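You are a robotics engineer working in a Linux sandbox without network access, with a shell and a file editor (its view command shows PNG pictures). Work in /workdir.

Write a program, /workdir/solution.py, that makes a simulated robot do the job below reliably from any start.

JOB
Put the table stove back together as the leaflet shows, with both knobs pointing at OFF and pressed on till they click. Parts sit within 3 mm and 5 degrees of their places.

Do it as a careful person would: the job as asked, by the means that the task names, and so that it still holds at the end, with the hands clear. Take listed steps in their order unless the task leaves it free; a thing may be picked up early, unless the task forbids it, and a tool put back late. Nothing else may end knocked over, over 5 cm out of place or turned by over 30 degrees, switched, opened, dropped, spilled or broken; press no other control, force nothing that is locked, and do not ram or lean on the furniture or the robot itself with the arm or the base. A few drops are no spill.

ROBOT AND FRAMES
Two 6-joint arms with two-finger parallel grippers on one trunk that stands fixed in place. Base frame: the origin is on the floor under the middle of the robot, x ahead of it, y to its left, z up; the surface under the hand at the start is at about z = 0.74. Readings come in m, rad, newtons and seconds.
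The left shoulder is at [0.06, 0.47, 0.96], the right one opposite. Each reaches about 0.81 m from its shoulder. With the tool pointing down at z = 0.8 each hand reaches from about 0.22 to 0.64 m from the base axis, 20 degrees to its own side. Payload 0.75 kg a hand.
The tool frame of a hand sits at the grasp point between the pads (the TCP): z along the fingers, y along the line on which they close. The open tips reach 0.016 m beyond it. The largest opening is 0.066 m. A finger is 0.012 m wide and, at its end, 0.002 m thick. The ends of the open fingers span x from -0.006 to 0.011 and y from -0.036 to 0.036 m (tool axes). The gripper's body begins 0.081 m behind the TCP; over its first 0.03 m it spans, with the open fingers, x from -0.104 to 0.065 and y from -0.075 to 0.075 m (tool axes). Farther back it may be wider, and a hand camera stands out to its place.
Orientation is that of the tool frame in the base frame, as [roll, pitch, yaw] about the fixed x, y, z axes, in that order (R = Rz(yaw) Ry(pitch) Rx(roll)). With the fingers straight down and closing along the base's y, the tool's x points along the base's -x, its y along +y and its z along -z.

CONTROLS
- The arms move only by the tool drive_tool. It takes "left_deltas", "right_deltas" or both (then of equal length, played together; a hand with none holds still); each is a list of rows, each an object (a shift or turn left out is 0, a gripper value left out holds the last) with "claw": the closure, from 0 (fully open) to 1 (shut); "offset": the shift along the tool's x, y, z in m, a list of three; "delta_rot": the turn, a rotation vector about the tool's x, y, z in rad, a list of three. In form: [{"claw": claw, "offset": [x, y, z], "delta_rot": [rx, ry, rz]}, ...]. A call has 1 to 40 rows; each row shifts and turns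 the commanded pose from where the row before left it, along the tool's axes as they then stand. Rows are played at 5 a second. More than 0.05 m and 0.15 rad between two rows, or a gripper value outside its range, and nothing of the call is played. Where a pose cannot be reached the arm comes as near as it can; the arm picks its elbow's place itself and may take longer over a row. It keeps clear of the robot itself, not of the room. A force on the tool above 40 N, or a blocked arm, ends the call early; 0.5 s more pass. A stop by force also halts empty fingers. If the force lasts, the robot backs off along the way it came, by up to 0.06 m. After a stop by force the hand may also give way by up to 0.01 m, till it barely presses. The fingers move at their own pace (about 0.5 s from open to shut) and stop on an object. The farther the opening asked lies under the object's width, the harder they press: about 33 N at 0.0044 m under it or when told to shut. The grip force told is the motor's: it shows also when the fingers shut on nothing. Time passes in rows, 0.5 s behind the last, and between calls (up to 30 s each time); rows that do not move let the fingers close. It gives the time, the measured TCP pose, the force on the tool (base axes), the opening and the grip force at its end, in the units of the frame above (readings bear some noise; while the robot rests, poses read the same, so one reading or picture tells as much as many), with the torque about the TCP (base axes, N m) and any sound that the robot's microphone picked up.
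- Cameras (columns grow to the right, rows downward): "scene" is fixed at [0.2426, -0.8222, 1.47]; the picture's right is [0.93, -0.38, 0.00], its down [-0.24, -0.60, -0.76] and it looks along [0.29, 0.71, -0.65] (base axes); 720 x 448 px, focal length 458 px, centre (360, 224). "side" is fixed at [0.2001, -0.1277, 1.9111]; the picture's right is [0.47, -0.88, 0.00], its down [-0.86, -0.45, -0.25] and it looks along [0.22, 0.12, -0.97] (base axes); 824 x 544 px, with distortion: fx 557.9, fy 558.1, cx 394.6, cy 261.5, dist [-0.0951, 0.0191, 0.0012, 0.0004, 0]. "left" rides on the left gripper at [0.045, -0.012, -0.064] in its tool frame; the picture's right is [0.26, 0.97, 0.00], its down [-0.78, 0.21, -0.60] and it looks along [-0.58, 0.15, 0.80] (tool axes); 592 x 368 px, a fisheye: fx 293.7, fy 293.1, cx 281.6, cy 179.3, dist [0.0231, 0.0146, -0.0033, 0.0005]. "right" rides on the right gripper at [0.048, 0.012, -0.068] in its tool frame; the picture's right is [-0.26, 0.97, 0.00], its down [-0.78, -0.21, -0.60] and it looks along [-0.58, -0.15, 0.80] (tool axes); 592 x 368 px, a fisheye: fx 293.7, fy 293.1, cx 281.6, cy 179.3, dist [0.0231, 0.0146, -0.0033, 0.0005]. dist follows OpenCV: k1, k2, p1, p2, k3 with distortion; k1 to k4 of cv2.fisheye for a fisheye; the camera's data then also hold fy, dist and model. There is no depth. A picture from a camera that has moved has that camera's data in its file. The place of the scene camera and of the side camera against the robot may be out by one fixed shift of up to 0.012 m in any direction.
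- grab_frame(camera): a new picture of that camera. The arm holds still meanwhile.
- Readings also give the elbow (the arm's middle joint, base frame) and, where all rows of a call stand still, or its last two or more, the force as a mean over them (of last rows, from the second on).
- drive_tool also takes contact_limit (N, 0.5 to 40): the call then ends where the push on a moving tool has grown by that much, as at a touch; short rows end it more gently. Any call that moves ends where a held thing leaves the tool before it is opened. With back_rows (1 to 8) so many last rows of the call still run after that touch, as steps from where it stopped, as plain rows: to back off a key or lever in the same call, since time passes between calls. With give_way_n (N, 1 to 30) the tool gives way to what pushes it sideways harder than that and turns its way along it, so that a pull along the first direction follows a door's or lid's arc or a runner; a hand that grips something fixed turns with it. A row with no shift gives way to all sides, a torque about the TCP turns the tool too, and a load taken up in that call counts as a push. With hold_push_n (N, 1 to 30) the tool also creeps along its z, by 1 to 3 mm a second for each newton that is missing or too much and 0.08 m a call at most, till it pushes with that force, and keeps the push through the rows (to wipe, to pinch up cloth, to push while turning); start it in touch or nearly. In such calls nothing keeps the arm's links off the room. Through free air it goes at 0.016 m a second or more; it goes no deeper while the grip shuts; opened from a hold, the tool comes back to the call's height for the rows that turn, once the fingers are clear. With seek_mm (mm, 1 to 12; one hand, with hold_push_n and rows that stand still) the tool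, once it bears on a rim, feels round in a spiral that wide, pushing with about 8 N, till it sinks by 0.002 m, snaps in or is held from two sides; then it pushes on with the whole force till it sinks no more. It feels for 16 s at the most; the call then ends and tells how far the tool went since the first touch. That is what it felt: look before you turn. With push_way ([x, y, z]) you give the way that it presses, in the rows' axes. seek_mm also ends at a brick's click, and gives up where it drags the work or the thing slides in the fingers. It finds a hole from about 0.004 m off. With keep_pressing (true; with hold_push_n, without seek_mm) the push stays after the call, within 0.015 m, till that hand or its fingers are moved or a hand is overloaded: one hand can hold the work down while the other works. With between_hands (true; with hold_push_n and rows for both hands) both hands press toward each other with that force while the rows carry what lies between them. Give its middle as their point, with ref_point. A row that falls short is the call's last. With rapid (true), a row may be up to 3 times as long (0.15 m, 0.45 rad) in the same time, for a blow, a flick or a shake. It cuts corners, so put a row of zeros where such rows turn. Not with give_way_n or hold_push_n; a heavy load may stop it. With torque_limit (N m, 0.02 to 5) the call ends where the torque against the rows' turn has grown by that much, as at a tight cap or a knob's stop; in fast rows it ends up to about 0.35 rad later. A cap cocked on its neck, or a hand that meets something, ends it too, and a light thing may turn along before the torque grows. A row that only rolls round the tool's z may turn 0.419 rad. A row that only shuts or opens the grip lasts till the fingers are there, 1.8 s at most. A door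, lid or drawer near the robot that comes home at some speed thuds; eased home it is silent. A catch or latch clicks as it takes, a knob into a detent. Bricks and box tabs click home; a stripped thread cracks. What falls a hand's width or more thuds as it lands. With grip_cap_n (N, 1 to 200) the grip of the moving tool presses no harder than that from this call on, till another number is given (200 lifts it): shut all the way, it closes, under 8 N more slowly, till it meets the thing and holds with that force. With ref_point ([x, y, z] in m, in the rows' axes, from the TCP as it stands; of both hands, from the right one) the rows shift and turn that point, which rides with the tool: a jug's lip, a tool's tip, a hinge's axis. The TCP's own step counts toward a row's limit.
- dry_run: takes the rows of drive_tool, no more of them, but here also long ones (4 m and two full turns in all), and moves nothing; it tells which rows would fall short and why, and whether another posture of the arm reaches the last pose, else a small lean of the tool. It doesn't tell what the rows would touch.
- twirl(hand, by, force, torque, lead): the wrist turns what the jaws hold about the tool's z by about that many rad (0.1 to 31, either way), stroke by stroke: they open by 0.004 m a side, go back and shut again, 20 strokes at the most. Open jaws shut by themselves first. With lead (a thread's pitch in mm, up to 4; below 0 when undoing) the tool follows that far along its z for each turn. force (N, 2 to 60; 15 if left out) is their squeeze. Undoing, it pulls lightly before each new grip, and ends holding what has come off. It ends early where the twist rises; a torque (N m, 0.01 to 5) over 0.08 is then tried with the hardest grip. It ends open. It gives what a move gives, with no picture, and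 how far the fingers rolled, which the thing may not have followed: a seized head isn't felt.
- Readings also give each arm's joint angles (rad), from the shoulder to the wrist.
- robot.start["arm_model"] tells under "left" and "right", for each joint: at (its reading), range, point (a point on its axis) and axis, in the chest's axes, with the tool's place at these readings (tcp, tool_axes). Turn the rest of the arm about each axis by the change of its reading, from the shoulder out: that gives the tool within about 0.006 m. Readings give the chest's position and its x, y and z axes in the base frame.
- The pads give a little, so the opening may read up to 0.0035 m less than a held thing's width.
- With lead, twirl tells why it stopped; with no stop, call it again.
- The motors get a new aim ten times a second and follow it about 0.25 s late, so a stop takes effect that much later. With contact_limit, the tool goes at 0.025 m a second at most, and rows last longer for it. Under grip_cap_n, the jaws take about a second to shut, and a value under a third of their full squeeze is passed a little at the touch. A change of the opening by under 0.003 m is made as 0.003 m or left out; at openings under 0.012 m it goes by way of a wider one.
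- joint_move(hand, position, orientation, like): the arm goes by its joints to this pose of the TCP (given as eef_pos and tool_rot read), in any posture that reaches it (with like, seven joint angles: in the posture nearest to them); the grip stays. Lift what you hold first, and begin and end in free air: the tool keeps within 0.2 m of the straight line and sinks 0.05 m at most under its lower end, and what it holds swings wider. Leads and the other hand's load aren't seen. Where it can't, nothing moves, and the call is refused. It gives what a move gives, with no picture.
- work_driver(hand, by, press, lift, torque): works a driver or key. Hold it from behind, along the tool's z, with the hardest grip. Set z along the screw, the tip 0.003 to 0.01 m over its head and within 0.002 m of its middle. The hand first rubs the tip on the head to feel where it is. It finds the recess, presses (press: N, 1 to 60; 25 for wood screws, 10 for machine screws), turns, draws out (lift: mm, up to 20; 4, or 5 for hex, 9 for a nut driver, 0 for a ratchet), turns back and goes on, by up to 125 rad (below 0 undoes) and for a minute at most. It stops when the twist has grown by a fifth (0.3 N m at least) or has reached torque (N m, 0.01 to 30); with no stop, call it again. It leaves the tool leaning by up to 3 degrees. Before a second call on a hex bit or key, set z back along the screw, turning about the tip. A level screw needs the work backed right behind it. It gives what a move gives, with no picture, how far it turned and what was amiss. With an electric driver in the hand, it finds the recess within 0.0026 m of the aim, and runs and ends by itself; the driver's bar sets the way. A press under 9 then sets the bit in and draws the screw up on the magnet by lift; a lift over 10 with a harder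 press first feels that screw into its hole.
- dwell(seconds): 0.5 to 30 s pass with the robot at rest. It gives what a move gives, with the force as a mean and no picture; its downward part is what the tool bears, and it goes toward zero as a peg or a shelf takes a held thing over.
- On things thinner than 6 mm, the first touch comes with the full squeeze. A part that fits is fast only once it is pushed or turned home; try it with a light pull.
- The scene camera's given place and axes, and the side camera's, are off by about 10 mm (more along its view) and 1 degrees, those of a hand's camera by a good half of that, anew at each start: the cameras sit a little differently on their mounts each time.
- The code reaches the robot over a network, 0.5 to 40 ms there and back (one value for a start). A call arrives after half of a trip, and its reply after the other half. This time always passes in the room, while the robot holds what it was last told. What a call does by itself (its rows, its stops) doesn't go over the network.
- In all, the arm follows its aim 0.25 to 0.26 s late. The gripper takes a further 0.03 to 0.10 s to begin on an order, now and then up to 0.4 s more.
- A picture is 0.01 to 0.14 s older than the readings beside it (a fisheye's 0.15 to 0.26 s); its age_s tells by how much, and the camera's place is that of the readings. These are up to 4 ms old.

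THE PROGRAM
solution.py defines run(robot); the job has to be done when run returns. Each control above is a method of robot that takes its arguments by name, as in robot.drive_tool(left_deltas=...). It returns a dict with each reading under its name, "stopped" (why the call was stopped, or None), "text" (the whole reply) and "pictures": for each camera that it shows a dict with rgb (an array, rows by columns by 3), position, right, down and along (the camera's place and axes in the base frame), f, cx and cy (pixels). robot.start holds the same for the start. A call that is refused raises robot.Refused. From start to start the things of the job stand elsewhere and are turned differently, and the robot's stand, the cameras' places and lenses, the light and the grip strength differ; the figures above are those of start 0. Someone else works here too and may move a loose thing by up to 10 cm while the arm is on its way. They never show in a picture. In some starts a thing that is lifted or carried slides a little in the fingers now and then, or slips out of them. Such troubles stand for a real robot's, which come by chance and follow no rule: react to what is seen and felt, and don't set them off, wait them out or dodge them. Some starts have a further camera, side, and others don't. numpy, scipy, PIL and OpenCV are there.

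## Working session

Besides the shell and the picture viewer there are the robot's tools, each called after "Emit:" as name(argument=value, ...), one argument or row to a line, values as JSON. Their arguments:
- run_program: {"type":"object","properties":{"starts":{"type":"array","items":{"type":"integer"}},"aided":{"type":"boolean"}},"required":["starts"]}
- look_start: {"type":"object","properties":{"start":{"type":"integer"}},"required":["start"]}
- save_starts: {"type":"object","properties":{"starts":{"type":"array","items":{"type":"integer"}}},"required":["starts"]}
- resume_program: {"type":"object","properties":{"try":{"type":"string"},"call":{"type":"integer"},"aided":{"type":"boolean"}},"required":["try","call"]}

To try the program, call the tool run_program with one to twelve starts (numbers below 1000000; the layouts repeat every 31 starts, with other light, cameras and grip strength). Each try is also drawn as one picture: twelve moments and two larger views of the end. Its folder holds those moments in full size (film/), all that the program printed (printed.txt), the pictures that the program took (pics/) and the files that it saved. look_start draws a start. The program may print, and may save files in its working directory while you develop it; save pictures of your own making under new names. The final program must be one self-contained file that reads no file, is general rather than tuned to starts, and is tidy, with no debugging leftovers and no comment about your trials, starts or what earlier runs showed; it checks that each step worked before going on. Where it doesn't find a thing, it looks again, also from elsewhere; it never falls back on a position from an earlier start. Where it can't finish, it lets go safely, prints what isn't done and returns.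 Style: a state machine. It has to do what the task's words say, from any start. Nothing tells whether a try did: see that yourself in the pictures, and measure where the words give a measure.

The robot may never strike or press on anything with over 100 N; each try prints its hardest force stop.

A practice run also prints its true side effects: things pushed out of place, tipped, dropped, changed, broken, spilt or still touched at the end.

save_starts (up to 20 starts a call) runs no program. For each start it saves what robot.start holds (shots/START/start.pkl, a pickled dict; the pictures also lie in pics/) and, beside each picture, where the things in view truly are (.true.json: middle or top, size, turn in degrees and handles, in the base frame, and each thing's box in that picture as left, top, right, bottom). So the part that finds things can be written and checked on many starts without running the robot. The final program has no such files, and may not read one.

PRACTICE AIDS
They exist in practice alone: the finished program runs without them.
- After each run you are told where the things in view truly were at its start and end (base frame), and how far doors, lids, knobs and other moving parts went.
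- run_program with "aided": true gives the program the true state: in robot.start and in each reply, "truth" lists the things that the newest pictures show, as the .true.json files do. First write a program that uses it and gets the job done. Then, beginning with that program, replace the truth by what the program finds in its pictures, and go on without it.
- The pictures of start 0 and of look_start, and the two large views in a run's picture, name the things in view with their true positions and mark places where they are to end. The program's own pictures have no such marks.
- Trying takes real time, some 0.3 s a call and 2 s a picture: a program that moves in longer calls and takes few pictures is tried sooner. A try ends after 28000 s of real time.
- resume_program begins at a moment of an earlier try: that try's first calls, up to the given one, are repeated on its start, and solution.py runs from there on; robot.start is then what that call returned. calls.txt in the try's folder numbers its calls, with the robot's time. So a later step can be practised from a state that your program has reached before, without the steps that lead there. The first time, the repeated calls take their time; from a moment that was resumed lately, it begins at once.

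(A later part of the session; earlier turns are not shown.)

Emit:
run_program(
  starts=[196,197,198,199,200,201,202,203,204,205,206,207],
)

```text
start 196: the program ran to its end; ended at 536 s after 298 calls; force stops 0; side effects: none; picture: runs/071_start196/film.png
truly, at the start (base frame, m): table stove middle [0.66, -0.1, 0.782], turned -90.0 degrees; drip bowl middle [0.528, 0.289, 0.757], turned -88.0 degrees; pan support middle [0.742, 0.374, 0.766], turned 74.0 degrees; small burner middle [0.43, 0.135, 0.76], turned 89.0 degrees; small burner cap middle [0.431, 0.02, 0.755], turned 116.0 degrees; drip bowl middle [0.478, -0.535, 0.757], turned -6.0 degrees; pan support middle [0.698, -0.465, 0.767], turned -45.0 degrees; large burner middle [0.453, -0.301, 0.768], turned -45.0 degrees; large burner cap middle [0.519, -0.402, 0.755], turned -9.0 degrees; stove knob middle [0.465, -0.069, 0.762], turned -125.0 degrees; stove knob middle [0.465, -0.131, 0.762], turned -55.0 degrees; narrow white board middle [0.465, -0.1, 0.744], turned -90.0 degrees; long white board middle [0.628, 0.292, 0.744], turned -88.0 degrees
truly, at the end (base frame, m): table stove middle [0.66, -0.1, 0.782], turned -90.0 degrees; drip bowl middle [0.686, 0.022, 0.8], turned -164.0 degrees; pan support middle [0.742, 0.374, 0.766], turned 74.0 degrees; small burner middle [0.588, 0.069, 0.828], turned -90.0 degrees; small burner cap middle [0.431, 0.02, 0.755], turned 116.0 degrees; drip bowl middle [0.686, -0.222, 0.8], turned 98.0 degrees; pan support middle [0.698, -0.465, 0.767], turned -45.0 degrees; large burner middle [0.453, -0.301, 0.768], turned -45.0 degrees; large burner cap middle [0.519, -0.402, 0.755], turned -9.0 degrees; stove knob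 middle [0.465, -0.069, 0.762], turned -125.0 degrees; stove knob middle [0.465, -0.131, 0.762], turned -55.0 degrees; white cake box right front ear middle [0.511, 0.549, 0.741], turned to -0.0 degrees (shut 90.0, open 0.0); white cake box inner wall middle [0.458, 0.66, 0.741], turned to -0.0 degrees (shut 90.0, open 0.0); white cake box wall top middle [0.485, 0.66, 0.741], turned to -0.0 degrees (shut 90.0, open 0.0); white cake box front wall middle [0.513, 0.66, 0.741], turned to -0.0 degrees (shut 90.0, open 0.0); long grey board middle [0.61, -0.465, 0.744], turned -90.0 degrees
truly, parts that move: white cake box right side turns from 90 (shut) to 0 (open) degrees: -0 at the start, -0 to -0 on the way, -0 at the end; white cake box right front ear turns from 90 (shut) to 0 (open) degrees: -0 at the start, -0 to -0 on the way, -0 at the end; white cake box inner wall turns from 90 (shut) to 0 (open) degrees: -0 at the start, -0 to -0 on the way, -0 at the end; white cake box wall top turns from 90 (shut) to 0 (open) degrees: -0 at the start, -0 to -0 on the way, -0 at the end; white cake box front wall turns from 90 (shut) to 0 (open) degrees: -0 at the start, -0 to -0 on the way, -0 at the end; white cake box right back ear turns from 90 (shut) to 0 (open) degrees: 0 at the start, 0 to 0 on the way, 0 at the end; white cake box right lid wing turns from 90 (shut) to 0 (open) degrees: 0 at the start, 0 to 0 on the way, 0 at the end
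left small burner: stopped in row 7 (left hand): the held thing left the tool; the commanded pose is now the measured one
not done: the left small burner is not in its place
not done: the right large burner is not in its place
not done: the left small cap is not in its place
not done: the right large cap is not in its place
not done: the left pan support is not in its place
not done: the right pan support is not in its place
not done: the left knob is not in its place
not done: the right knob is not in its place

start 197: the program ran to its end; ended at 931 s after 612 calls; force stops 0; side effects: none; picture: runs/071_start197/film.png
truly, at the start (base frame, m): table stove middle [0.56, 0.0, 0.782], turned -90.0 degrees; drip bowl middle [0.395, 0.447, 0.757], turned -103.0 degrees; pan support middle [0.627, 0.474, 0.767], turned -108.0 degrees; small burner middle [0.342, 0.253, 0.76], turned -131.0 degrees; small burner cap middle [0.366, 0.097, 0.755], turned -91.0 degrees; drip bowl middle [0.359, -0.413, 0.757], turned -108.0 degrees; pan support middle [0.598, -0.365, 0.767], turned -45.0 degrees; large burner middle [0.354, -0.195, 0.768], turned 50.0 degrees; large burner cap middle [0.364, -0.083, 0.755], turned -91.0 degrees; stove knob middle [0.366, 0.038, 0.762], turned -126.0 degrees; stove knob middle [0.365, -0.024, 0.762], turned -56.0 degrees; narrow white board middle [0.365, 0.007, 0.744], turned -91.0 degrees; long white board middle [0.526, 0.403, 0.744], turned -93.0 degrees
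truly, at the end (base frame, m): table stove middle [0.56, 0.0, 0.782], turned -90.0 degrees; drip bowl middle [0.587, 0.122, 0.8], turned 144.0 degrees; pan support middle [0.585, 0.122, 0.827], turned -135.0 degrees; small burner middle [0.586, 0.122, 0.805], turned 35.0 degrees; small burner cap middle [0.585, 0.123, 0.826], turned -71.0 degrees; drip bowl middle [0.586, -0.123, 0.8], turned 155.0 degrees; pan support middle [0.586, -0.121, 0.827], turned -45.0 degrees; large burner middle [0.586, -0.122, 0.805], turned -4.0 degrees; large burner cap middle [0.585, -0.122, 0.826], turned -101.0 degrees; stove knob middle [0.464, 0.033, 0.824], turned -90.0 degrees; stove knob middle [0.464, -0.033, 0.824], turned -90.0 degrees; white cake box right front ear middle [0.411, 0.649, 0.741], turned to -0.0 degrees (shut 90.0, open 0.0); long grey board middle [0.51, -0.365, 0.744], turned -90.0 degrees; long white board middle [0.526, 0.403, 0.744], turned -93.0 degrees; white cake box right side middle [0.518, 0.649, 0.741], turned to -0.0 degrees (shut 90.0, open 0.0); white cake box inner wall middle [0.358, 0.76, 0.741], turned to -0.0 degrees (shut 90.0, open 0.0)
truly, parts that move: white cake box right side turns from 90 (shut) to 0 (open) degrees: -0 at the start, -0 to -0 on the way, -0 at the end; white cake box right back ear turns from 90 (shut) to 0 (open) degrees: 0 at the start, 0 to 0 on the way, 0 at the end; white cake box right front ear turns from 90 (shut) to 0 (open) degrees: -0 at the start, -0 to -0 on the way, -0 at the end; white cake box inner wall turns from 90 (shut) to 0 (open) degrees: -0 at the start, -0 to -0 on the way, -0 at the end; white cake box right lid wing turns from 90 (shut) to 0 (open) degrees: 0 at the start, 0 to 0 on the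 way, 0 at the end

start 198: the program ran to its end; ended at 873 s after 569 calls; force stops 0; side effects: none; picture: runs/071_start198/film.png
truly, at the start (base frame, m): table stove middle [0.56, 0.0, 0.782], turned -90.0 degrees; drip bowl middle [0.446, 0.376, 0.757], turned -88.0 degrees; pan support middle [0.704, 0.41, 0.766], turned 47.0 degrees; small burner middle [0.381, 0.194, 0.768], turned 92.0 degrees; small burner cap middle [0.376, 0.105, 0.755], turned 163.0 degrees; drip bowl middle [0.364, -0.346, 0.757], turned 106.0 degrees; pan support middle [0.598, -0.365, 0.767], turned -45.0 degrees; large burner middle [0.365, -0.2, 0.768], turned 22.0 degrees; large burner cap middle [0.365, -0.09, 0.755], turned -90.0 degrees; stove knob middle [0.365, 0.031, 0.762], turned -125.0 degrees; stove knob middle [0.365, -0.031, 0.762], turned -55.0 degrees; narrow white board middle [0.365, 0.0, 0.744], turned -90.0 degrees; long white board middle [0.546, 0.379, 0.744], turned -88.0 degrees; long grey board middle [0.51, -0.365, 0.744], turned -90.0 degrees
truly, at the end (base frame, m): table stove middle [0.56, 0.0, 0.782], turned -90.0 degrees; drip bowl middle [0.586, 0.121, 0.8], turned -47.0 degrees; pan support middle [0.585, 0.122, 0.827], turned 45.0 degrees; small burner middle [0.586, 0.122, 0.805], turned 62.0 degrees; small burner cap middle [0.586, 0.122, 0.826], turned 104.0 degrees; drip bowl middle [0.586, -0.124, 0.8], turned 69.0 degrees; pan support middle [0.585, -0.121, 0.827], turned -45.0 degrees; large burner middle [0.586, -0.123, 0.805], turned -28.0 degrees; large burner cap middle [0.586, -0.123, 0.826], turned -110.0 degrees; stove knob middle [0.464, 0.033, 0.824], turned -91.0 degrees; stove knob middle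 [0.464, -0.033, 0.824], turned -90.0 degrees; white cake box right front ear middle [0.411, 0.649, 0.741], turned to -0.0 degrees (shut 90.0, open 0.0); long grey board middle [0.51, -0.365, 0.744], turned -90.0 degrees; long white board middle [0.546, 0.379, 0.744], turned -88.0 degrees; white cake box right side middle [0.518, 0.649, 0.741], turned to -0.0 degrees (shut 90.0, open 0.0); white cake box inner wall middle [0.358, 0.76, 0.741], turned to -0.0 degrees (shut 90.0, open 0.0)
truly, parts that move: white cake box right side turns from 90 (shut) to 0 (open) degrees: -0 at the start, -0 to -0 on the way, -0 at the end; white cake box right back ear turns from 90 (shut) to 0 (open) degrees: 0 at the start, 0 to 0 on the way, 0 at the end; white cake box right front ear turns from 90 (shut) to 0 (open) degrees: -0 at the start, -0 to -0 on the way, -0 at the end; white cake box inner wall turns from 90 (shut) to 0 (open) degrees: -0 at the start, -0 to -0 on the way, -0 at the end; white cake box right lid wing turns from 90 (shut) to 0 (open) degrees: 0 at the start, 0 to 0 on the way, 0 at the end; white cake box back wall turns from 90 (shut) to 0 (open) degrees: 0 at the start, 0 to 0 on the way, 0 at the end

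start 199: the program ran to its end; ended at 862 s after 577 calls; force stops 0; side effects: none; picture: runs/071_start199/film.png
truly, at the start (base frame, m): table stove middle [0.56, 0.0, 0.782], turned -90.0 degrees; drip bowl middle [0.402, 0.391, 0.757], turned -83.0 degrees; pan support middle [0.607, 0.478, 0.767], turned -78.0 degrees; small burner middle [0.358, 0.215, 0.768], turned -6.0 degrees; small burner cap middle [0.355, 0.096, 0.755], turned -91.0 degrees; drip bowl middle [0.371, -0.377, 0.757], turned 97.0 degrees; pan support middle [0.598, -0.365, 0.767], turned -45.0 degrees; large burner middle [0.338, -0.187, 0.768], turned 170.0 degrees; large burner cap middle [0.353, -0.084, 0.755], turned -91.0 degrees; stove knob middle [0.354, 0.037, 0.762], turned -126.0 degrees; stove knob middle [0.354, -0.025, 0.762], turned -56.0 degrees; long grey board middle [0.51, -0.365, 0.744], turned -90.0 degrees; narrow white board middle [0.354, 0.006, 0.744], turned -91.0 degrees; long white board middle [0.501, 0.404, 0.744], turned -83.0 degrees
truly, at the end (base frame, m): table stove middle [0.56, 0.0, 0.782], turned -90.0 degrees; drip bowl middle [0.586, 0.122, 0.8], turned -35.0 degrees; pan support middle [0.586, 0.122, 0.827], turned -135.0 degrees; small burner middle [0.586, 0.122, 0.805], turned -37.0 degrees; small burner cap middle [0.585, 0.122, 0.826], turned -71.0 degrees; drip bowl middle [0.586, -0.122, 0.8], turned 60.0 degrees; pan support middle [0.585, -0.122, 0.827], turned -45.0 degrees; large burner middle [0.586, -0.122, 0.805], turned 118.0 degrees; large burner cap middle [0.585, -0.122, 0.826], turned -121.0 degrees; stove knob middle [0.464, 0.033, 0.824], turned -90.0 degrees; stove knob middle [0.464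, -0.033, 0.824], turned -90.0 degrees; long white board middle [0.501, 0.404, 0.744], turned -83.0 degrees; white cake box right front ear middle [0.411, 0.649, 0.741], turned to -0.0 degrees (shut 90.0, open 0.0); long grey board middle [0.51, -0.365, 0.744], turned -90.0 degrees; white cake box right side middle [0.518, 0.649, 0.741], turned to -0.0 degrees (shut 90.0, open 0.0); white cake box inner wall middle [0.358, 0.76, 0.741], turned to -0.0 degrees (shut 90.0, open 0.0)
truly, parts that move: white cake box right side turns from 90 (shut) to 0 (open) degrees: -0 at the start, -0 to -0 on the way, -0 at the end; white cake box right back ear turns from 90 (shut) to 0 (open) degrees: 0 at the start, 0 to 0 on the way, 0 at the end; white cake box right front ear turns from 90 (shut) to 0 (open) degrees: -0 at the start, -0 to -0 on the way, -0 at the end; white cake box inner wall turns from 90 (shut) to 0 (open) degrees: -0 at the start, -0 to -0 on the way, -0 at the end; white cake box front wall turns from 90 (shut) to 0 (open) degrees: -0 at the start, -0 to -0 on the way, -0 at the end; white cake box right lid wing turns from 90 (shut) to 0 (open) degrees: 0 at the start, 0 to 0 on the way, 0 at the end

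start 200: the program ran to its end; ended at 655 s after 405 calls; force stops 0; side effects: none; picture: runs/071_start200/film.png
truly, at the start (base frame, m): table stove middle [0.56, 0.0, 0.782], turned -90.0 degrees; drip bowl middle [0.406, 0.466, 0.757], turned -77.0 degrees; pan support middle [0.687, 0.433, 0.765], turned -146.0 degrees; small burner middle [0.32, 0.227, 0.76], turned -83.0 degrees; small burner cap middle [0.333, 0.138, 0.755], turned -143.0 degrees; drip bowl middle [0.41, -0.365, 0.757], turned -90.0 degrees; pan support middle [0.598, -0.365, 0.767], turned -45.0 degrees; large burner middle [0.353, -0.246, 0.766], turned -161.0 degrees; large burner cap middle [0.365, -0.09, 0.755], turned -90.0 degrees; stove knob middle [0.365, 0.031, 0.762], turned -125.0 degrees; stove knob middle [0.365, -0.031, 0.762], turned -55.0 degrees; narrow white board middle [0.365, 0.0, 0.744], turned -90.0 degrees; long white board middle [0.536, 0.384, 0.744], turned -88.0 degrees; long grey board middle [0.51, -0.365, 0.744], turned -90.0 degrees
truly, at the end (base frame, m): table stove middle [0.561, 0.002, 0.782], turned -90.0 degrees; drip bowl middle [0.585, 0.123, 0.8], turned 19.0 degrees; pan support middle [0.687, 0.433, 0.765], turned -146.0 degrees; small burner middle [0.32, 0.227, 0.76], turned -83.0 degrees; small burner cap middle [0.333, 0.138, 0.755], turned -143.0 degrees; drip bowl middle [0.601, -0.285, 0.774], turned -109.0 degrees; pan support middle [0.598, -0.365, 0.767], turned -45.0 degrees; large burner middle [0.353, -0.246, 0.766], turned -161.0 degrees; large burner cap middle [0.365, -0.09, 0.755], turned -90.0 degrees; stove knob middle [0.365, 0.031, 0.762], turned -125.0 degrees; stove knob middle [0.365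, -0.031, 0.762], turned -55.0 degrees; white cake box right front ear middle [0.411, 0.65, 0.741], turned to -0.0 degrees (shut 90.0, open 0.0); long grey board middle [0.51, -0.365, 0.744], turned -90.0 degrees; long white board middle [0.536, 0.384, 0.744], turned -88.0 degrees; white cake box right side middle [0.518, 0.65, 0.741], turned to -0.0 degrees (shut 90.0, open 0.0); white cake box inner wall middle [0.358, 0.76, 0.741], turned to -0.0 degrees (shut 90.0, open 0.0)
truly, parts that move: white cake box right side turns from 90 (shut) to 0 (open) degrees: -0 at the start, -0 to -0 on the way, -0 at the end; white cake box right back ear turns from 90 (shut) to 0 (open) degrees: 0 at the start, 0 to 0 on the way, 0 at the end; white cake box right front ear turns from 90 (shut) to 0 (open) degrees: -0 at the start, -0 to -0 on the way, -0 at the end; white cake box inner wall turns from 90 (shut) to 0 (open) degrees: -0 at the start, -0 to -0 on the way, -0 at the end
right drip bowl: stopped in row 13 (right hand): the held thing left the tool; the commanded pose is now the measured one
not done: the right drip bowl is not in its place
not done: the left small burner is not in its place
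not done: the right large burner is not in its place
not done: the left small cap is not in its place
not done: the right large cap is not in its place
not done: the left pan support is not in its place
not done: the right pan support is not in its place
not done: the left knob is not in its place
not done: the right knob is not in its place

start 201: the program ran to its end; ended at 829 s after 549 calls; force stops 0; side effects: none; picture: runs/071_start201/film.png
truly, at the start (base frame, m): table stove middle [0.61, 0.05, 0.782], turned -90.0 degrees; drip bowl middle [0.463, 0.431, 0.757], turned -81.0 degrees; pan support middle [0.648, 0.462, 0.767], turned -36.0 degrees; small burner middle [0.355, 0.292, 0.76], turned -160.0 degrees; small burner cap middle [0.414, 0.134, 0.755], turned -89.0 degrees; drip bowl middle [0.46, -0.315, 0.757], turned -90.0 degrees; pan support middle [0.648, -0.315, 0.767], turned -45.0 degrees; large burner middle [0.406, -0.141, 0.768], turned 119.0 degrees; large burner cap middle [0.417, -0.046, 0.755], turned -89.0 degrees; stove knob middle [0.415, 0.075, 0.762], turned -124.0 degrees; stove knob middle [0.416, 0.013, 0.762], turned -54.0 degrees; narrow white board middle [0.415, 0.044, 0.744], turned -89.0 degrees; long grey board middle [0.56, -0.315, 0.744], turned -90.0 degrees
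truly, at the end (base frame, m): table stove middle [0.61, 0.05, 0.782], turned -90.0 degrees; drip bowl middle [0.635, 0.173, 0.8], turned -45.0 degrees; pan support middle [0.636, 0.173, 0.827], turned -45.0 degrees; small burner middle [0.635, 0.172, 0.805], turned 134.0 degrees; small burner cap middle [0.635, 0.172, 0.826], turned -49.0 degrees; drip bowl middle [0.635, -0.073, 0.8], turned -135.0 degrees; pan support middle [0.636, -0.071, 0.827], turned -46.0 degrees; large burner middle [0.636, -0.072, 0.805], turned -161.0 degrees; large burner cap middle [0.636, -0.072, 0.826], turned -78.0 degrees; stove knob middle [0.514, 0.083, 0.824], turned -90.0 degrees; stove knob middle [0.514, 0.017, 0.824], turned -89.0 degrees; long white board middle [0.561, 0.447, 0.744], turned -81.0 degrees; white cake box right front ear middle [0.461, 0.699, 0.741], turned to -0.0 degrees (shut 90.0, open 0.0); long grey board middle [0.56, -0.315, 0.744], turned -90.0 degrees
truly, parts that move: white cake box right side turns from 90 (shut) to 0 (open) degrees: -0 at the start, -0 to -0 on the way, -0 at the end; white cake box right back ear turns from 90 (shut) to 0 (open) degrees: 0 at the start, 0 to 0 on the way, 0 at the end; white cake box right front ear turns from 90 (shut) to 0 (open) degrees: -0 at the start, -0 to -0 on the way, -0 at the end; white cake box inner wall turns from 90 (shut) to 0 (open) degrees: -0 at the start, -0 to -0 on the way, -0 at the end; white cake box wall top turns from 90 (shut) to 0 (open) degrees: -0 at the start, -0 to -0 on the way, -0 at the end; white cake box right lid wing turns from 90 (shut) to 0 (open) degrees: 0 at the start, 0 to 0 on the way, 0 at the end; white cake box front wall turns from 90 (shut) to 0 (open) degrees: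 -0 at the start, -0 to -0 on the way, -0 at the end

start 202: the program ran to its end; ended at 933 s after 618 calls; force stops 0; side effects: none; picture: runs/071_start202/film.png
truly, at the start (base frame, m): table stove middle [0.51, 0.06, 0.782], turned -90.0 degrees; drip bowl middle [0.337, 0.441, 0.757], turned 164.0 degrees; pan support middle [0.609, 0.478, 0.766], turned 175.0 degrees; small burner middle [0.313, 0.259, 0.768], turned -153.0 degrees; small burner cap middle [0.293, 0.182, 0.755], turned 28.0 degrees; drip bowl middle [0.343, -0.296, 0.757], turned -91.0 degrees; pan support middle [0.53, -0.283, 0.767], turned -92.0 degrees; large burner middle [0.296, -0.135, 0.768], turned -35.0 degrees; large burner cap middle [0.309, -0.034, 0.755], turned -89.0 degrees; stove knob middle [0.307, 0.087, 0.762], turned -124.0 degrees; stove knob middle [0.308, 0.025, 0.762], turned -54.0 degrees; narrow white board middle [0.307, 0.056, 0.744], turned -89.0 degrees; long grey board middle [0.443, -0.298, 0.744], turned -91.0 degrees; long white board middle [0.482, 0.426, 0.744], turned -93.0 degrees
truly, at the end (base frame, m): table stove middle [0.51, 0.06, 0.782], turned -90.0 degrees; drip bowl middle [0.535, 0.183, 0.8], turned -95.0 degrees; pan support middle [0.535, 0.181, 0.827], turned 135.0 degrees; small burner middle [0.535, 0.181, 0.805], turned -104.0 degrees; small burner cap middle [0.536, 0.181, 0.826], turned 58.0 degrees; drip bowl middle [0.535, -0.061, 0.8], turned -140.0 degrees; pan support middle [0.536, -0.063, 0.827], turned -45.0 degrees; large burner middle [0.536, -0.062, 0.805], turned 5.0 degrees; large burner cap middle [0.536, -0.063, 0.826], turned -133.0 degrees; stove knob middle [0.414, 0.092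, 0.824], turned -90.0 degrees; stove knob middle [0.414, 0.026, 0.824], turned -90.0 degrees; long white board middle [0.482, 0.426, 0.744], turned -93.0 degrees; long grey board middle [0.443, -0.298, 0.744], turned -91.0 degrees; white cake box right front ear middle [0.361, 0.699, 0.741], turned to -0.0 degrees (shut 90.0, open 0.0); folded orange t-shirt middle [0.605, -0.525, 0.771], turned -89.0 degrees; white cake box right side middle [0.468, 0.699, 0.741], turned to -0.0 degrees (shut 90.0, open 0.0)
truly, parts that move: white cake box right side turns from 90 (shut) to 0 (open) degrees: -0 at the start, -0 to -0 on the way, -0 at the end; white cake box right back ear turns from 90 (shut) to 0 (open) degrees: 0 at the start, 0 to 0 on the way, 0 at the end; white cake box right front ear turns from 90 (shut) to 0 (open) degrees: -0 at the start, -0 to -0 on the way, -0 at the end; white cake box inner wall turns from 90 (shut) to 0 (open) degrees: -0 at the start, -0 to -0 on the way, -0 at the end; white cake box right lid wing turns from 90 (shut) to 0 (open) degrees: 0 at the start, 0 to 0 on the way, 0 at the end
right large cap: stopped in row 5 (right hand): the held thing left the tool; the commanded pose is now the measured one
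left pan support: stopped in row 6 (left hand): the held thing left the tool; the commanded pose is now the measured one
left knob: the fingers met something

start 203: the program ran to its end; ended at 929 s after 612 calls; force stops 0; side effects: none; picture: runs/071_start203/film.png
truly, at the start (base frame, m): table stove middle [0.556, -0.048, 0.782], turned -91.0 degrees; drip bowl middle [0.389, 0.34, 0.757], turned -74.0 degrees; pan support middle [0.647, 0.364, 0.767], turned -69.0 degrees; small burner middle [0.311, 0.17, 0.764], turned 24.0 degrees; small burner cap middle [0.373, 0.055, 0.755], turned 99.0 degrees; drip bowl middle [0.41, -0.415, 0.757], turned -90.0 degrees; pan support middle [0.598, -0.415, 0.767], turned -45.0 degrees; large burner middle [0.333, -0.22, 0.768], turned -14.0 degrees; large burner cap middle [0.365, -0.14, 0.755], turned -90.0 degrees; stove knob middle [0.365, -0.019, 0.762], turned -125.0 degrees; stove knob middle [0.365, -0.081, 0.762], turned -55.0 degrees; narrow white board middle [0.365, -0.05, 0.744], turned -90.0 degrees; long white board middle [0.532, 0.345, 0.744], turned -86.0 degrees
truly, at the end (base frame, m): table stove middle [0.556, -0.048, 0.782], turned -91.0 degrees; drip bowl middle [0.584, 0.075, 0.8], turned 33.0 degrees; pan support middle [0.583, 0.074, 0.827], turned -136.0 degrees; small burner middle [0.584, 0.073, 0.805], turned 132.0 degrees; small burner cap middle [0.584, 0.073, 0.826], turned 78.0 degrees; drip bowl middle [0.579, -0.17, 0.8], turned -116.0 degrees; pan support middle [0.578, -0.17, 0.827], turned -47.0 degrees; large burner middle [0.579, -0.17, 0.805], turned -59.0 degrees; large burner cap middle [0.579, -0.17, 0.826], turned -101.0 degrees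; stove knob middle [0.461, -0.013, 0.824], turned -91.0 degrees; stove knob middle [0.46, -0.079, 0.824], turned -90.0 degrees; white cake box right front ear middle [0.411, 0.599, 0.741], turned to -0.0 degrees (shut 90.0, open 0.0); long grey board middle [0.51, -0.415, 0.744], turned -90.0 degrees; white cake box inner wall middle [0.358, 0.71, 0.741], turned to -0.0 degrees (shut 90.0, open 0.0); white cake box wall top middle [0.385, 0.71, 0.741], turned to -0.0 degrees (shut 90.0, open 0.0); white cake box right side middle [0.518, 0.599, 0.741], turned to -0.0 degrees (shut 90.0, open 0.0)
truly, parts that move: white cake box right side turns from 90 (shut) to 0 (open) degrees: -0 at the start, -0 to -0 on the way, -0 at the end; white cake box right back ear turns from 90 (shut) to 0 (open) degrees: 0 at the start, 0 to 0 on the way, 0 at the end; white cake box right front ear turns from 90 (shut) to 0 (open) degrees: -0 at the start, -0 to -0 on the way, -0 at the end; white cake box inner wall turns from 90 (shut) to 0 (open) degrees: -0 at the start, -0 to -0 on the way, -0 at the end; white cake box wall top turns from 90 (shut) to 0 (open) degrees: -0 at the start, -0 to -0 on the way, -0 at the end; white cake box right lid wing turns from 90 (shut) to 0 (open) degrees: 0 at the start, 0 to 0 on the way, 0 at the end
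left pan support: stopped in row 4 (left hand): the held thing left the tool; the commanded pose is now the measured one

start 204: the program ran to its end; ended at 918 s after 572 calls; force stops 0; side effects: none; picture: runs/071_start204/film.png
truly, at the start (base frame, m): table stove middle [0.61, -0.05, 0.782], turned -90.0 degrees; drip bowl middle [0.442, 0.383, 0.757], turned 134.0 degrees; pan support middle [0.72, 0.423, 0.765], turned -84.0 degrees; small burner middle [0.378, 0.155, 0.768], turned 159.0 degrees; small burner cap middle [0.394, 0.046, 0.755], turned -91.0 degrees; drip bowl middle [0.416, -0.503, 0.757], turned -94.0 degrees; pan support middle [0.648, -0.415, 0.767], turned -45.0 degrees; large burner middle [0.39, -0.28, 0.76], turned 64.0 degrees; large burner cap middle [0.392, -0.134, 0.755], turned -91.0 degrees; stove knob middle [0.393, -0.013, 0.762], turned -126.0 degrees; stove knob middle [0.393, -0.075, 0.762], turned -56.0 degrees; narrow white board middle [0.393, -0.044, 0.744], turned -91.0 degrees
truly, at the end (base frame, m): table stove middle [0.61, -0.05, 0.782], turned -90.0 degrees; drip bowl middle [0.636, 0.072, 0.8], turned -5.0 degrees; pan support middle [0.636, 0.073, 0.827], turned -135.0 degrees; small burner middle [0.637, 0.072, 0.805], turned 58.0 degrees; small burner cap middle [0.637, 0.072, 0.826], turned -149.0 degrees; drip bowl middle [0.637, -0.171, 0.8], turned 161.0 degrees; pan support middle [0.636, -0.173, 0.827], turned -44.0 degrees; large burner middle [0.636, -0.172, 0.805], turned -36.0 degrees; large burner cap middle [0.636, -0.172, 0.826], turned -140.0 degrees; stove knob middle [0.514, -0.017, 0.824], turned -91.0 degrees; stove knob middle [0.514, -0.083, 0.824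], turned -90.0 degrees; white cake box right front ear middle [0.461, 0.599, 0.741], turned to -0.0 degrees (shut 90.0, open 0.0); long grey board middle [0.56, -0.415, 0.744], turned -90.0 degrees; white cake box inner wall middle [0.408, 0.71, 0.741], turned to -0.0 degrees (shut 90.0, open 0.0); white cake box wall top middle [0.435, 0.71, 0.741], turned to -0.0 degrees (shut 90.0, open 0.0); white cake box front wall middle [0.463, 0.71, 0.741], turned to -0.0 degrees (shut 90.0, open 0.0)
truly, parts that move: white cake box right side turns from 90 (shut) to 0 (open) degrees: -0 at the start, -0 to -0 on the way, -0 at the end; white cake box right back ear turns from 90 (shut) to 0 (open) degrees: 0 at the start, 0 to 0 on the way, 0 at the end; white cake box right front ear turns from 90 (shut) to 0 (open) degrees: -0 at the start, -0 to -0 on the way, -0 at the end; white cake box inner wall turns from 90 (shut) to 0 (open) degrees: -0 at the start, -0 to -0 on the way, -0 at the end; white cake box wall top turns from 90 (shut) to 0 (open) degrees: -0 at the start, -0 to -0 on the way, -0 at the end; white cake box front wall turns from 90 (shut) to 0 (open) degrees: -0 at the start, -0 to -0 on the way, -0 at the end; white cake box right lid wing turns from 90 (shut) to 0 (open) degrees: 0 at the start, 0 to 0 on the way, 0 at the end

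start 205: the program ran to its end; ended at 837 s after 553 calls; force stops 0; side effects: none; picture: runs/071_start205/film.png
truly, at the start (base frame, m): table stove middle [0.56, 0.0, 0.782], turned -90.0 degrees; drip bowl middle [0.419, 0.432, 0.757], turned 107.0 degrees; pan support middle [0.644, 0.419, 0.766], turned -98.0 degrees; small burner middle [0.358, 0.166, 0.768], turned -89.0 degrees; small burner cap middle [0.36, 0.086, 0.755], turned -89.0 degrees; drip bowl middle [0.41, -0.365, 0.757], turned -90.0 degrees; pan support middle [0.598, -0.365, 0.767], turned -45.0 degrees; large burner middle [0.325, -0.236, 0.76], turned -116.0 degrees; large burner cap middle [0.349, -0.153, 0.755], turned -169.0 degrees; stove knob middle [0.361, 0.027, 0.762], turned -124.0 degrees; stove knob middle [0.363, -0.035, 0.762], turned -54.0 degrees; narrow white board middle [0.362, -0.004, 0.744], turned -89.0 degrees; long grey board middle [0.51, -0.365, 0.744], turned -90.0 degrees
truly, at the end (base frame, m): table stove middle [0.56, 0.0, 0.782], turned -90.0 degrees; drip bowl middle [0.586, 0.123, 0.8], turned 26.0 degrees; pan support middle [0.585, 0.122, 0.827], turned -135.0 degrees; small burner middle [0.586, 0.122, 0.805], turned -106.0 degrees; small burner cap middle [0.586, 0.123, 0.826], turned -49.0 degrees; drip bowl middle [0.586, -0.122, 0.8], turned -114.0 degrees; pan support middle [0.585, -0.122, 0.827], turned -45.0 degrees; large burner middle [0.586, -0.122, 0.805], turned -9.0 degrees; large burner cap middle [0.586, -0.122, 0.826], turned -140.0 degrees; stove knob middle [0.464, 0.033, 0.824], turned -90.0 degrees; stove knob middle [0.464, -0.033, 0.824], turned -90.0 degrees; white cake box right front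 ear middle [0.411, 0.649, 0.741], turned to -0.0 degrees (shut 90.0, open 0.0); long grey board middle [0.51, -0.365, 0.744], turned -90.0 degrees; long white board middle [0.504, 0.365, 0.744], turned -86.0 degrees; white cake box right side middle [0.518, 0.649, 0.741], turned to -0.0 degrees (shut 90.0, open 0.0); white cake box inner wall middle [0.358, 0.76, 0.741], turned to -0.0 degrees (shut 90.0, open 0.0)
truly, parts that move: white cake box right side turns from 90 (shut) to 0 (open) degrees: -0 at the start, -0 to -0 on the way, -0 at the end; white cake box right back ear turns from 90 (shut) to 0 (open) degrees: 0 at the start, 0 to 0 on the way, 0 at the end; white cake box right front ear turns from 90 (shut) to 0 (open) degrees: -0 at the start, -0 to -0 on the way, -0 at the end; white cake box inner wall turns from 90 (shut) to 0 (open) degrees: -0 at the start, -0 to -0 on the way, -0 at the end; white cake box right lid wing turns from 90 (shut) to 0 (open) degrees: 0 at the start, 0 to 0 on the way, 0 at the end

start 206: the program ran to its end; ended at 871 s after 583 calls; force stops 0; side effects: none; picture: runs/071_start206/film.png
truly, at the start (base frame, m): table stove middle [0.56, -0.1, 0.782], turned -90.0 degrees; drip bowl middle [0.418, 0.277, 0.757], turned -76.0 degrees; pan support middle [0.666, 0.384, 0.765], turned -152.0 degrees; small burner middle [0.385, 0.149, 0.764], turned 4.0 degrees; small burner cap middle [0.358, -0.009, 0.755], turned -91.0 degrees; drip bowl middle [0.359, -0.53, 0.757], turned -77.0 degrees; pan support middle [0.561, -0.442, 0.767], turned 92.0 degrees; large burner middle [0.364, -0.327, 0.76], turned 79.0 degrees; large burner cap middle [0.354, -0.189, 0.755], turned -91.0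 degrees; stove knob middle [0.357, -0.068, 0.762], turned -126.0 degrees; stove knob middle [0.355, -0.13, 0.762], turned -56.0 degrees; narrow white board middle [0.356, -0.099, 0.744], turned -91.0 degrees; long white board middle [0.515, 0.301, 0.744], turned -76.0 degrees; long grey board middle [0.51, -0.465, 0.744], turned -90.0 degrees
truly, at the end (base frame, m): table stove middle [0.56, -0.1, 0.782], turned -90.0 degrees; drip bowl middle [0.586, 0.023, 0.8], turned 14.0 degrees; pan support middle [0.586, 0.023, 0.827], turned 135.0 degrees; small burner middle [0.586, 0.022, 0.805], turned 38.0 degrees; small burner cap middle [0.586, 0.021, 0.826], turned -101.0 degrees; drip bowl middle [0.586, -0.222, 0.8], turned -151.0 degrees; pan support middle [0.585, -0.222, 0.827], turned 135.0 degrees; large burner middle [0.586, -0.222, 0.805], turned 58.0 degrees; large burner cap middle [0.586, -0.223, 0.826], turned -131.0 degrees; stove knob middle [0.464, -0.067, 0.824], turned -90.0 degrees; stove knob middle [0.464, -0.133, 0.824], turned -89.0 degrees; white cake box right front ear middle [0.411, 0.549, 0.741], turned to -0.0 degrees (shut 90.0, open 0.0); white cake box inner wall middle [0.358, 0.66, 0.741], turned to -0.0 degrees (shut 90.0, open 0.0); long grey board middle [0.51, -0.465, 0.744], turned -90.0 degrees; white cake box wall top middle [0.385, 0.66, 0.741], turned to -0.0 degrees (shut 90.0, open 0.0); white cake box front wall middle [0.413, 0.66, 0.741], turned to -0.0 degrees (shut 90.0, open 0.0)
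truly, parts that move: white cake box right side turns from 90 (shut) to 0 (open) degrees: -0 at the start, -0 to -0 on the way, -0 at the end; white cake box right back ear turns from 90 (shut) to 0 (open) degrees: 0 at the start, 0 to 0 on the way, 0 at the end; white cake box right front ear turns from 90 (shut) to 0 (open) degrees: -0 at the start, -0 to -0 on the way, -0 at the end; white cake box inner wall turns from 90 (shut) to 0 (open) degrees: -0 at the start, -0 to -0 on the way, -0 at the end; white cake box wall top turns from 90 (shut) to 0 (open) degrees: -0 at the start, -0 to -0 on the way, -0 at the end; white cake box front wall turns from 90 (shut) to 0 (open) degrees: -0 at the start, -0 to -0 on the way, -0 at the end; white cake box right lid wing turns from 90 (shut) to 0 (open) degrees: 0 at the start, 0 to 0 on the way, 0 at the end
left knob: the fingers met something

start 207: the program ran to its end; ended at 909 s after 606 calls; force stops 0; side effects: none; picture: runs/071_start207/film.png
truly, at the start (base frame, m): table stove middle [0.56, 0.0, 0.782], turned -90.0 degrees; drip bowl middle [0.459, 0.364, 0.757], turned -85.0 degrees; pan support middle [0.678, 0.435, 0.765], turned 129.0 degrees; small burner middle [0.335, 0.236, 0.76], turned 128.0 degrees; small burner cap middle [0.363, 0.096, 0.755], turned -89.0 degrees; drip bowl middle [0.41, -0.365, 0.757], turned -90.0 degrees; pan support middle [0.598, -0.365, 0.767], turned -45.0 degrees; large burner middle [0.33, -0.176, 0.768], turned 2.0 degrees; large burner cap middle [0.366, -0.084, 0.755], turned -89.0 degrees; stove knob middle [0.364, 0.037, 0.762], turned -124.0 degrees; stove knob middle [0.365, -0.025, 0.762], turned -54.0 degrees; narrow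 white board middle [0.365, 0.006, 0.744], turned -89.0 degrees; long grey board middle [0.51, -0.365, 0.744], turned -90.0 degrees; long white board middle [0.527, 0.373, 0.744], turned -87.0 degrees
truly, at the end (base frame, m): table stove middle [0.56, 0.0, 0.782], turned -90.0 degrees; drip bowl middle [0.586, 0.122, 0.8], turned -55.0 degrees; pan support middle [0.586, 0.122, 0.827], turned 44.0 degrees; small burner middle [0.586, 0.122, 0.805], turned -170.0 degrees; small burner cap middle [0.587, 0.122, 0.826], turned -49.0 degrees; drip bowl middle [0.585, -0.122, 0.8], turned -115.0 degrees; pan support middle [0.587, -0.121, 0.827], turned -45.0 degrees; large burner middle [0.586, -0.122, 0.805], turned 31.0 degrees; large burner cap middle [0.586, -0.121, 0.826], turned -100.0 degrees; stove knob middle [0.464, 0.033, 0.824], turned -90.0 degrees; stove knob middle [0.464, -0.033, 0.824], turned -90.0 degrees; white cake box right front ear middle [0.411, 0.649, 0.741], turned to -0.0 degrees (shut 90.0, open 0.0); long grey board middle [0.51, -0.365, 0.744], turned -90.0 degrees; long white board middle [0.527, 0.373, 0.744], turned -87.0 degrees; white cake box right side middle [0.518, 0.649, 0.741], turned to -0.0 degrees (shut 90.0, open 0.0); white cake box inner wall middle [0.358, 0.76, 0.741], turned to -0.0 degrees (shut 90.0, open 0.0)
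truly, parts that move: white cake box right side turns from 90 (shut) to 0 (open) degrees: -0 at the start, -0 to -0 on the way, -0 at the end; white cake box right back ear turns from 90 (shut) to 0 (open) degrees: 0 at the start, 0 to 0 on the way, 0 at the end; white cake box right front ear turns from 90 (shut) to 0 (open) degrees: -0 at the start, -0 to -0 on the way, -0 at the end; white cake box inner wall turns from 90 (shut) to 0 (open) degrees: -0 at the start, -0 to -0 on the way, -0 at the end; white cake box right lid wing turns from 90 (shut) to 0 (open) degrees: 0 at the start, 0 to 0 on the way, 0 at the end
```

```bash
cd /workdir; ls runs/071_start196/pics | wc -l; ls runs/071_start196/pics | tail -50 | tr '\n' ' '; ls runs/071_start200/pics | wc -l;  cat dev/p7_find.py
```

```text
106
160_left.json 160_left.png 168_right.json 168_right.png 178_right.json 178_right.png 186_right.json 186_right.png 199_right.json 199_right.png 204_right.json 204_right.png 220_right.json 220_right.png 228_left.json 228_left.png 240_left.json 240_left.png 247_left.json 247_left.png 251_left.json 251_left.png 257_left.json 257_left.png 268_left.json 268_left.png 274_left.json 274_left.png 286_left.json 286_left.png 291_left.json 291_left.png 296_left.json 296_left.png 301_left.json 301_left.png 305_left.json 305_left.png 311_left.json 311_left.png 315_left.json 315_left.png 321_left.json 321_left.png 325_left.json 325_left.png 330_left.json 330_left.png 335_left.json 335_left.png 158


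# ---------------------------------------------------------------------------
# Finding the stove, and the arms' errors from pictures of it
# ---------------------------------------------------------------------------

def search_stove(view, shape, guess, reach, turn):
    """The best fit of the stove within that reach and turn of a guess."""
    step = max(0.005, reach / 30)
    places = grid(guess, span(reach, step), span(reach, step), yaws=span(turn, 2.5 * DEG))
    outline = [column[::2] for column in shape.outline(view, guess)]
    starts = peaks(places, view.scan(outline, places, 4), 5, 0.012)
    fits = [fit([view], shape, place, 0.03, 0.07, (16, 12, 9, 7, 5, 3, 2, 2)) for place in starts]
    return max(fits, key=lambda found: found.met, default=Fit(guess))


def level_stove(views, shape, guesses):
    """The level stove, near one of the guesses, that suits the views best."""
    fits = [fit(views, shape, pose([*guess[:2, 3], STOVE_Z], rot_z(yaw_of(guess))), (0.01, 0.01, 0.0002),
                (0.0002, 0.0002, 0.03), (8, 6, 4, 3, 2)) for guess in guesses]
    best = max(fits, key=lambda found: found.met * (found.quality > 0.55))
    return best.place if best.quality > 0.55 else guesses[0]


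def calibrate(arms, sightings, stove):
    """Sets the arms' errors so that all sightings (arm, joints, stove from the camera, its information)
    agree on one level stove, and gives that stove."""
    size = len(ERROR_SIZES)
    state = np.concatenate([arm.errors for arm in arms] + [stove[:2, 3], [yaw_of(stove)]])
    stiffness = np.concatenate([1 / ERROR_SIZES ** 2 for _ in arms] + [np.zeros(3)])

    def adopt(values):
        for k, arm in enumerate(arms):
            arm.set_errors(values[k * size:(k + 1) * size])
        place = pose([*values[-3:-1], STOVE_Z], rot_z(values[-1]))
        return place, np.array([difference(place, arm.tool_at(joints) @ arm.mount @ seen)
                                for arm, joints, seen, _ in sightings])

    floor = np.diag([0.0004 ** 2] * 3 + [0.001 ** 2] * 3)
    weights = np.array([np.linalg.inv(0.5 * np.linalg.inv(sighting[3] + np.eye(6)) + floor) for sighting in sightings])
    trust = np.ones(len(sightings))
    for _ in range(5):
        misses = adopt(state)[1]
        gains = np.stack([adopt(state + 1e-6 * e)[1] - misses for e in np.eye(len(state))], -1) / 1e-6
        weighted = gains.swapaxes(1, 2) @ weights * trust[:, None, None]
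        state = state - np.linalg.solve((weighted @ gains).sum(0) + np.diag(stiffness + 1e-6),
                                        (weighted @ misses[..., None]).sum(0)[:, 0] + stiffness * state)
        stove, misses = adopt(state)
        squares = np.einsum('ni,nij,nj->n', misses, weights, misses)
        trust = 1 / (1 + squares / 40)
    return stove


# ---------------------------------------------------------------------------
# Finding the parts
# ---------------------------------------------------------------------------

def likely_places(views, shape, guesses, reach, step, rises=(0,)):
    """Places round the guesses, with their quick scores in the views."""
    places, scores = [], []
    for guess in guesses:
        places.append(grid(guess, span(reach, step), span(reach, step), rises))
        scores.append(np.zeros(len(places[-1])))
        for view in views:
            blur = min(max(round(0.6 * step * view.focal[0] / norm(guess[:3, 3] - view.camera[:3, 3])), 1.5), 4)
            outline = shape.outline(view, guess)
            outline = [column[::1 + len(column) // 70] for column in outline]
            scores[-1] += np.maximum(view.scan(outline, places[-1], blur), 0) * view.tint(shape, places[-1])
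    return np.concatenate(places), np.concatenate(scores)


def best_fit(views, shape, guesses, reach, step, rises=(0,), shift=0.004, turn=0.08):
    """The best fit of the shape within that reach of one of the guesses."""
    places, scores = likely_places(views, shape, guesses, reach, step, rises)
    each = len(places) // len(guesses)
    tops = [first + scores[first:first + each].argmax() for first in range(0, len(places), each)]
    tops = tops[:1] + sorted(tops[1:], key=lambda k: -scores[k])[:3]
    starts = list(places[tops]) + peaks(places, scores, 3, 2 * step)[1:]
    tilt = min(turn, shape.most_tilt)
    fits = [fit(views, shape, start, shift, (tilt, tilt, turn), (7, 5, 4, 3, 2, 2)) for start in starts]
    for found in fits:
        found.score *= np.mean([view.tint(shape, found.place[None]) for view in views])
    strains = [8 * abs(found.place[2, 3] - start[2, 3]) + 0.2 * norm(found.place[:3, 2] - start[:3, 2])
               for found, start in zip(fits, starts)]
    return fits[np.argmax([found.score - strain for found, strain in zip(fits, strains)])]


def ground(stove, point):
    """The spot under a point, on the stove or else between table and board."""
    x, y, _ = apply(inverse(stove), point)
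    return np.array([*point[:2], STOVE_Z if abs(x) < 0.13 and abs(y) < 0.235 else (TABLE_Z + BOARD_Z) / 2])


def over_well(stove, point):
    return any(norm(apply(inverse(stove), point)[:2] - np.array(well) * MM) < 0.06 for well in WELLS.values())


def seeing(views, kind, place):
    """The views that show most of a part at that place, the nearest first."""
    hull = apply(place, kind.hull)
    distances = [norm(view.camera[:3, 3] - place[:3, 3]) for view in views]
    return [views[k] for k in np.argsort(distances)
            if distances[k] < 0.42 and views[k].sees(views[k].project(hull)).mean() > 0.5][:3]


def sightings(views, kind, stove):
    """The fits of a kind of part on and round the stove, wherever the views may show one."""
    tile, found = 0.06, []
    spots = [ground(stove, place[:3, 3]) for place in grid(stove, span(0.6, tile), span(0.6, tile))]
    spots = [spot for spot in spots if min(norm((spot - shoulder)[:2]) for shoulder in SHOULDERS.values()) < 0.82
             and 0.18 < spot[0] and abs(apply(inverse(stove), spot)[1]) < 0.62]
    for view in views:
        guesses = [pose(spot) for spot in spots if seeing([view], kind, pose(spot))]
        if not guesses:
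            continue
        for seed in peaks(*likely_places([view], kind.shape, guesses, tile / 2, 0.004), 3, 1.2 * kind.radius):
            if all(norm((seed[:3, 3] - other.place[:3, 3])[:2]) > 0.012 or other.score < 0.6 for other in found):
                postures, around = kind.postures(seed[:3, 3]), 0.021 if len(kind.tilts) > 1 else 0.009
                first = best_fit([view], kind.shape, postures, around, 0.003, turn=0.15)
                if first.score > 0.4 and (kind.family != 'cap' or view.faces(first.place) > 0.3):
                    found.append(closer_fit(seeing(views, kind, first.place) or [view], kind, stove, first.place))
    return found


def closer_fit(views, kind, stove, guess):
    """The best fit of a part close to a guess, resting in whichever way."""
    spot, upturned = ground(stove, apply(guess, kind.middle)), kind.family == 'cap' and tilt_of(guess) > 90 * DEG
    guesses = [guess] + ([kind.resting(spot, rot_y(math.pi))] if upturned else kind.postures(spot))
    found = best_fit(views, kind.shape, guesses, 0.008, 0.002, (-0.003, 0.003), 0.005, 0.12)
    if kind is SUPPORT:
        turned = [found.place @ pose(axes=rot_z(yaw)) for yaw in np.arange(0, kind.repeat, 2 * DEG)]
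        found = max(found, best_fit(views, kind.shape, turned, 0, 0.002), key=lambda found: found.score)
    return found


def convinces(view, kind, found):
    """Whether the fit in a close view can be trusted. A knob has to show its pointer."""
    return found.score > 0.33 and found.quality > 0.5 and (
        kind is not KNOB or fit([view], pointer_shape(), found.place, 0.0005, 0.01, (2,)).met > 8)


def leaning_fit(views, kind, stove, point):
    """The best fit of a part that has fallen near the point and leans: a cap on anything, a wide part on the stove."""
    if kind.family == 'cap':
        headings, tilts, reach = np.arange(0, 360, 30) * DEG, np.array([15, 45, 60, 75]) * DEG, 0.1
    else:
        x, y, _ = apply(inverse(stove), point)
        point, outward = apply(stove, [x, math.copysign(0.27, y), 0]), yaw_of(stove) + math.copysign(90 * DEG, y)
        headings, tilts, reach = outward + span(45 * DEG, 15 * DEG), np.arange(15, 56, 5) * DEG, 0.04
    guesses = kind.postures(ground(stove, point), list(itertools.product(headings, tilts)))
    guesses = [guess for guess in guesses if max(view.faces(guess) for view in views) > 0.3]
    return closer_fit(views, kind, stove, best_fit(views, kind.shape, guesses, reach, 0.004, turn=0.15).place)


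def fit_in_bowl(views, kind, stove):
    """The best fit of a cap that lies in a bowl beside the burner, by the edges that it shows either way up.

    The bowl mirrors it, so its rim need not be darker than what is behind it."""
    guesses = []
    for well, heading in itertools.product(WELLS.values(), np.arange(0, 360, 10) * DEG):
        floor = apply(stove, [*np.array(well) * MM, BOWL.seat + BOWL_WALL[0, 0]])
        guesses += kind.postures(floor - (kind.radius + 0.017) * rot_z(heading)[:, 0], [(heading, 16 * DEG)])
    found = best_fit(views, cap_shape(kind.radius / MM, ANY), guesses @ CAP_OVER, 0.004, 0.002, (-0.003, 0), 0.002)
    found.place = found.place @ CAP_OVER
    return found


def side_up(view, kind, found):
    """The fit, but upside down for a cap that shows the rim of its spigot: a sharp edge on much of a circle."""
    if kind.family != 'cap' or tilt_of(found.place) > 90 * DEG:
        return found
    over, spokes = found.place @ CAP_OVER, np.array([rot_z(k * math.pi / 48)[:, 0] for k in range(96)])
    face = np.zeros(view.clear.shape, np.uint8)
    border = view.project(apply(over, (kind.radius - 0.0025) * spokes + 0.0065 * UP))
    cv2.fillConvexPoly(face, np.rint(border).astype(np.int32), 1)
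    shades = np.where(face & view.clear, np.log(view.image.mean(-1) + 10), np.nan).astype(np.float32)
    across = span(2, 0.5)
    rings = (11.7 + across[:, None, None]) * MM * spokes
    pixels = view.project(carried(grid(over, span(0.004, 0.0005), span(0.004, 0.0005)), rings.reshape(-1, 3)))
    arcs = cv2.remap(shades, pixels.astype(np.float32), None, cv2.INTER_LINEAR).reshape(-1, len(across), 12, 8).mean(-1)
    smooth = np.vander(across, 3)
    sharpness = np.nan_to_num((arcs - smooth @ np.linalg.pinv(smooth) @ arcs).std(1))
    note(f'  spigot {np.sort(sharpness)[:, 7].max() * 100:.2f}')  #dbg
    return fit([view], kind.shape, over, 0.002, 0.05, (3, 2)) if np.sort(sharpness)[:, 7].max() > 0.02 else found


def fit_in_hand(view, kind, tool, held):
    """The best fit of a held part, which may have slid down, swung or shifted along the pads since it was seen."""
    expected, best, most = tool @ inverse(held), None, -math.inf
    swings, turn = ((0,), 0.015) if kind.family in ('cap', 'knob') else ((0, -8, 8, -18, 18), 0.035)
    droops, shift, doubt = ((0, -5, 5), 0.002, 5) if kind is BOWL else ((0,), 0.0013, 10)
    asides = {BOWL: (0, -5, 5, -10, 10), KNOB: (0, -4, 4)}.get(kind, (0,))
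    for slide, swung, droop, aside in itertools.product((0, 3, 6, 10), swings, droops, asides):
        slip = pose(PAD + [aside * MM, 0, 0], rot_x(droop * DEG) @ rot_y(swung * DEG)) @ pose(-PAD)
        start = shifted(tool @ slip @ inverse(held), -slide * MM * UP)
        found = fit([view], kind.shape, start, shift, turn, (7, 5, 3, 2))
        step = difference(expected @ pose(kind.middle), found.place @ pose(kind.middle))
        worth = found.score - doubt * norm(step[:3]) - 0.25 * norm(step[3:5])
        if worth > most:
            best, most = found, worth
    return best


def bowl_offset(view, part, stove):
    """How far a bowl in its well is from the jet's axis, or None where the view does not show both."""
    def near(shape, place, rise, turn):
        return max((fit([view], shape, start, (0.003, 0.003, rise), turn, (5, 4, 3, 2, 2))
                    for start in grid(place, span(0.002, 0.002), span(0.002, 0.002))), key=lambda found: found.met)

    bowl = near(BOWL.shape, part.seat(stove), 0.0015, 0.002)
    jet = near(jet_shape(part.side), pose(bowl.place[:3, 3] - BOWL.seat * UP), 1e-5, 1e-5)
    note(f'  bowl q{bowl.quality:.2f}/{bowl.met} jet q{jet.quality:.2f}/{jet.met}', (bowl.place[:3, 3] - jet.place[:3, 3])[:2] * 1000, (jet.place[:3, 3] + BOWL.seat * UP - part.seat(stove)[:3, 3]) * 1000, true_of(JOB[0], view, BOWL, part.seat(stove))); keep(view, BOWL, bowl.place, 'bowl')  #dbg
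    if bowl.quality > 0.5 and jet.quality > 0.5 and jet.met > 7:
        return (bowl.place[:3, 3] - jet.place[:3, 3]) * [1, 1, 0]
    return None


def overlap(kind, place, other):
    """Whether a part of that kind at that place would stand where another part stands."""
    if other.place is None or other.seated and kind.family != other.kind.family:
        return False
    apart = norm((apply(place, kind.middle) - apply(other.place, other.kind.middle))[:2])
    if SUPPORT in (kind, other.kind) and min(kind.radius, other.kind.radius) < 0.04:
        return False
    return apart < 0.7 * (kind.radius + other.kind.radius)
```

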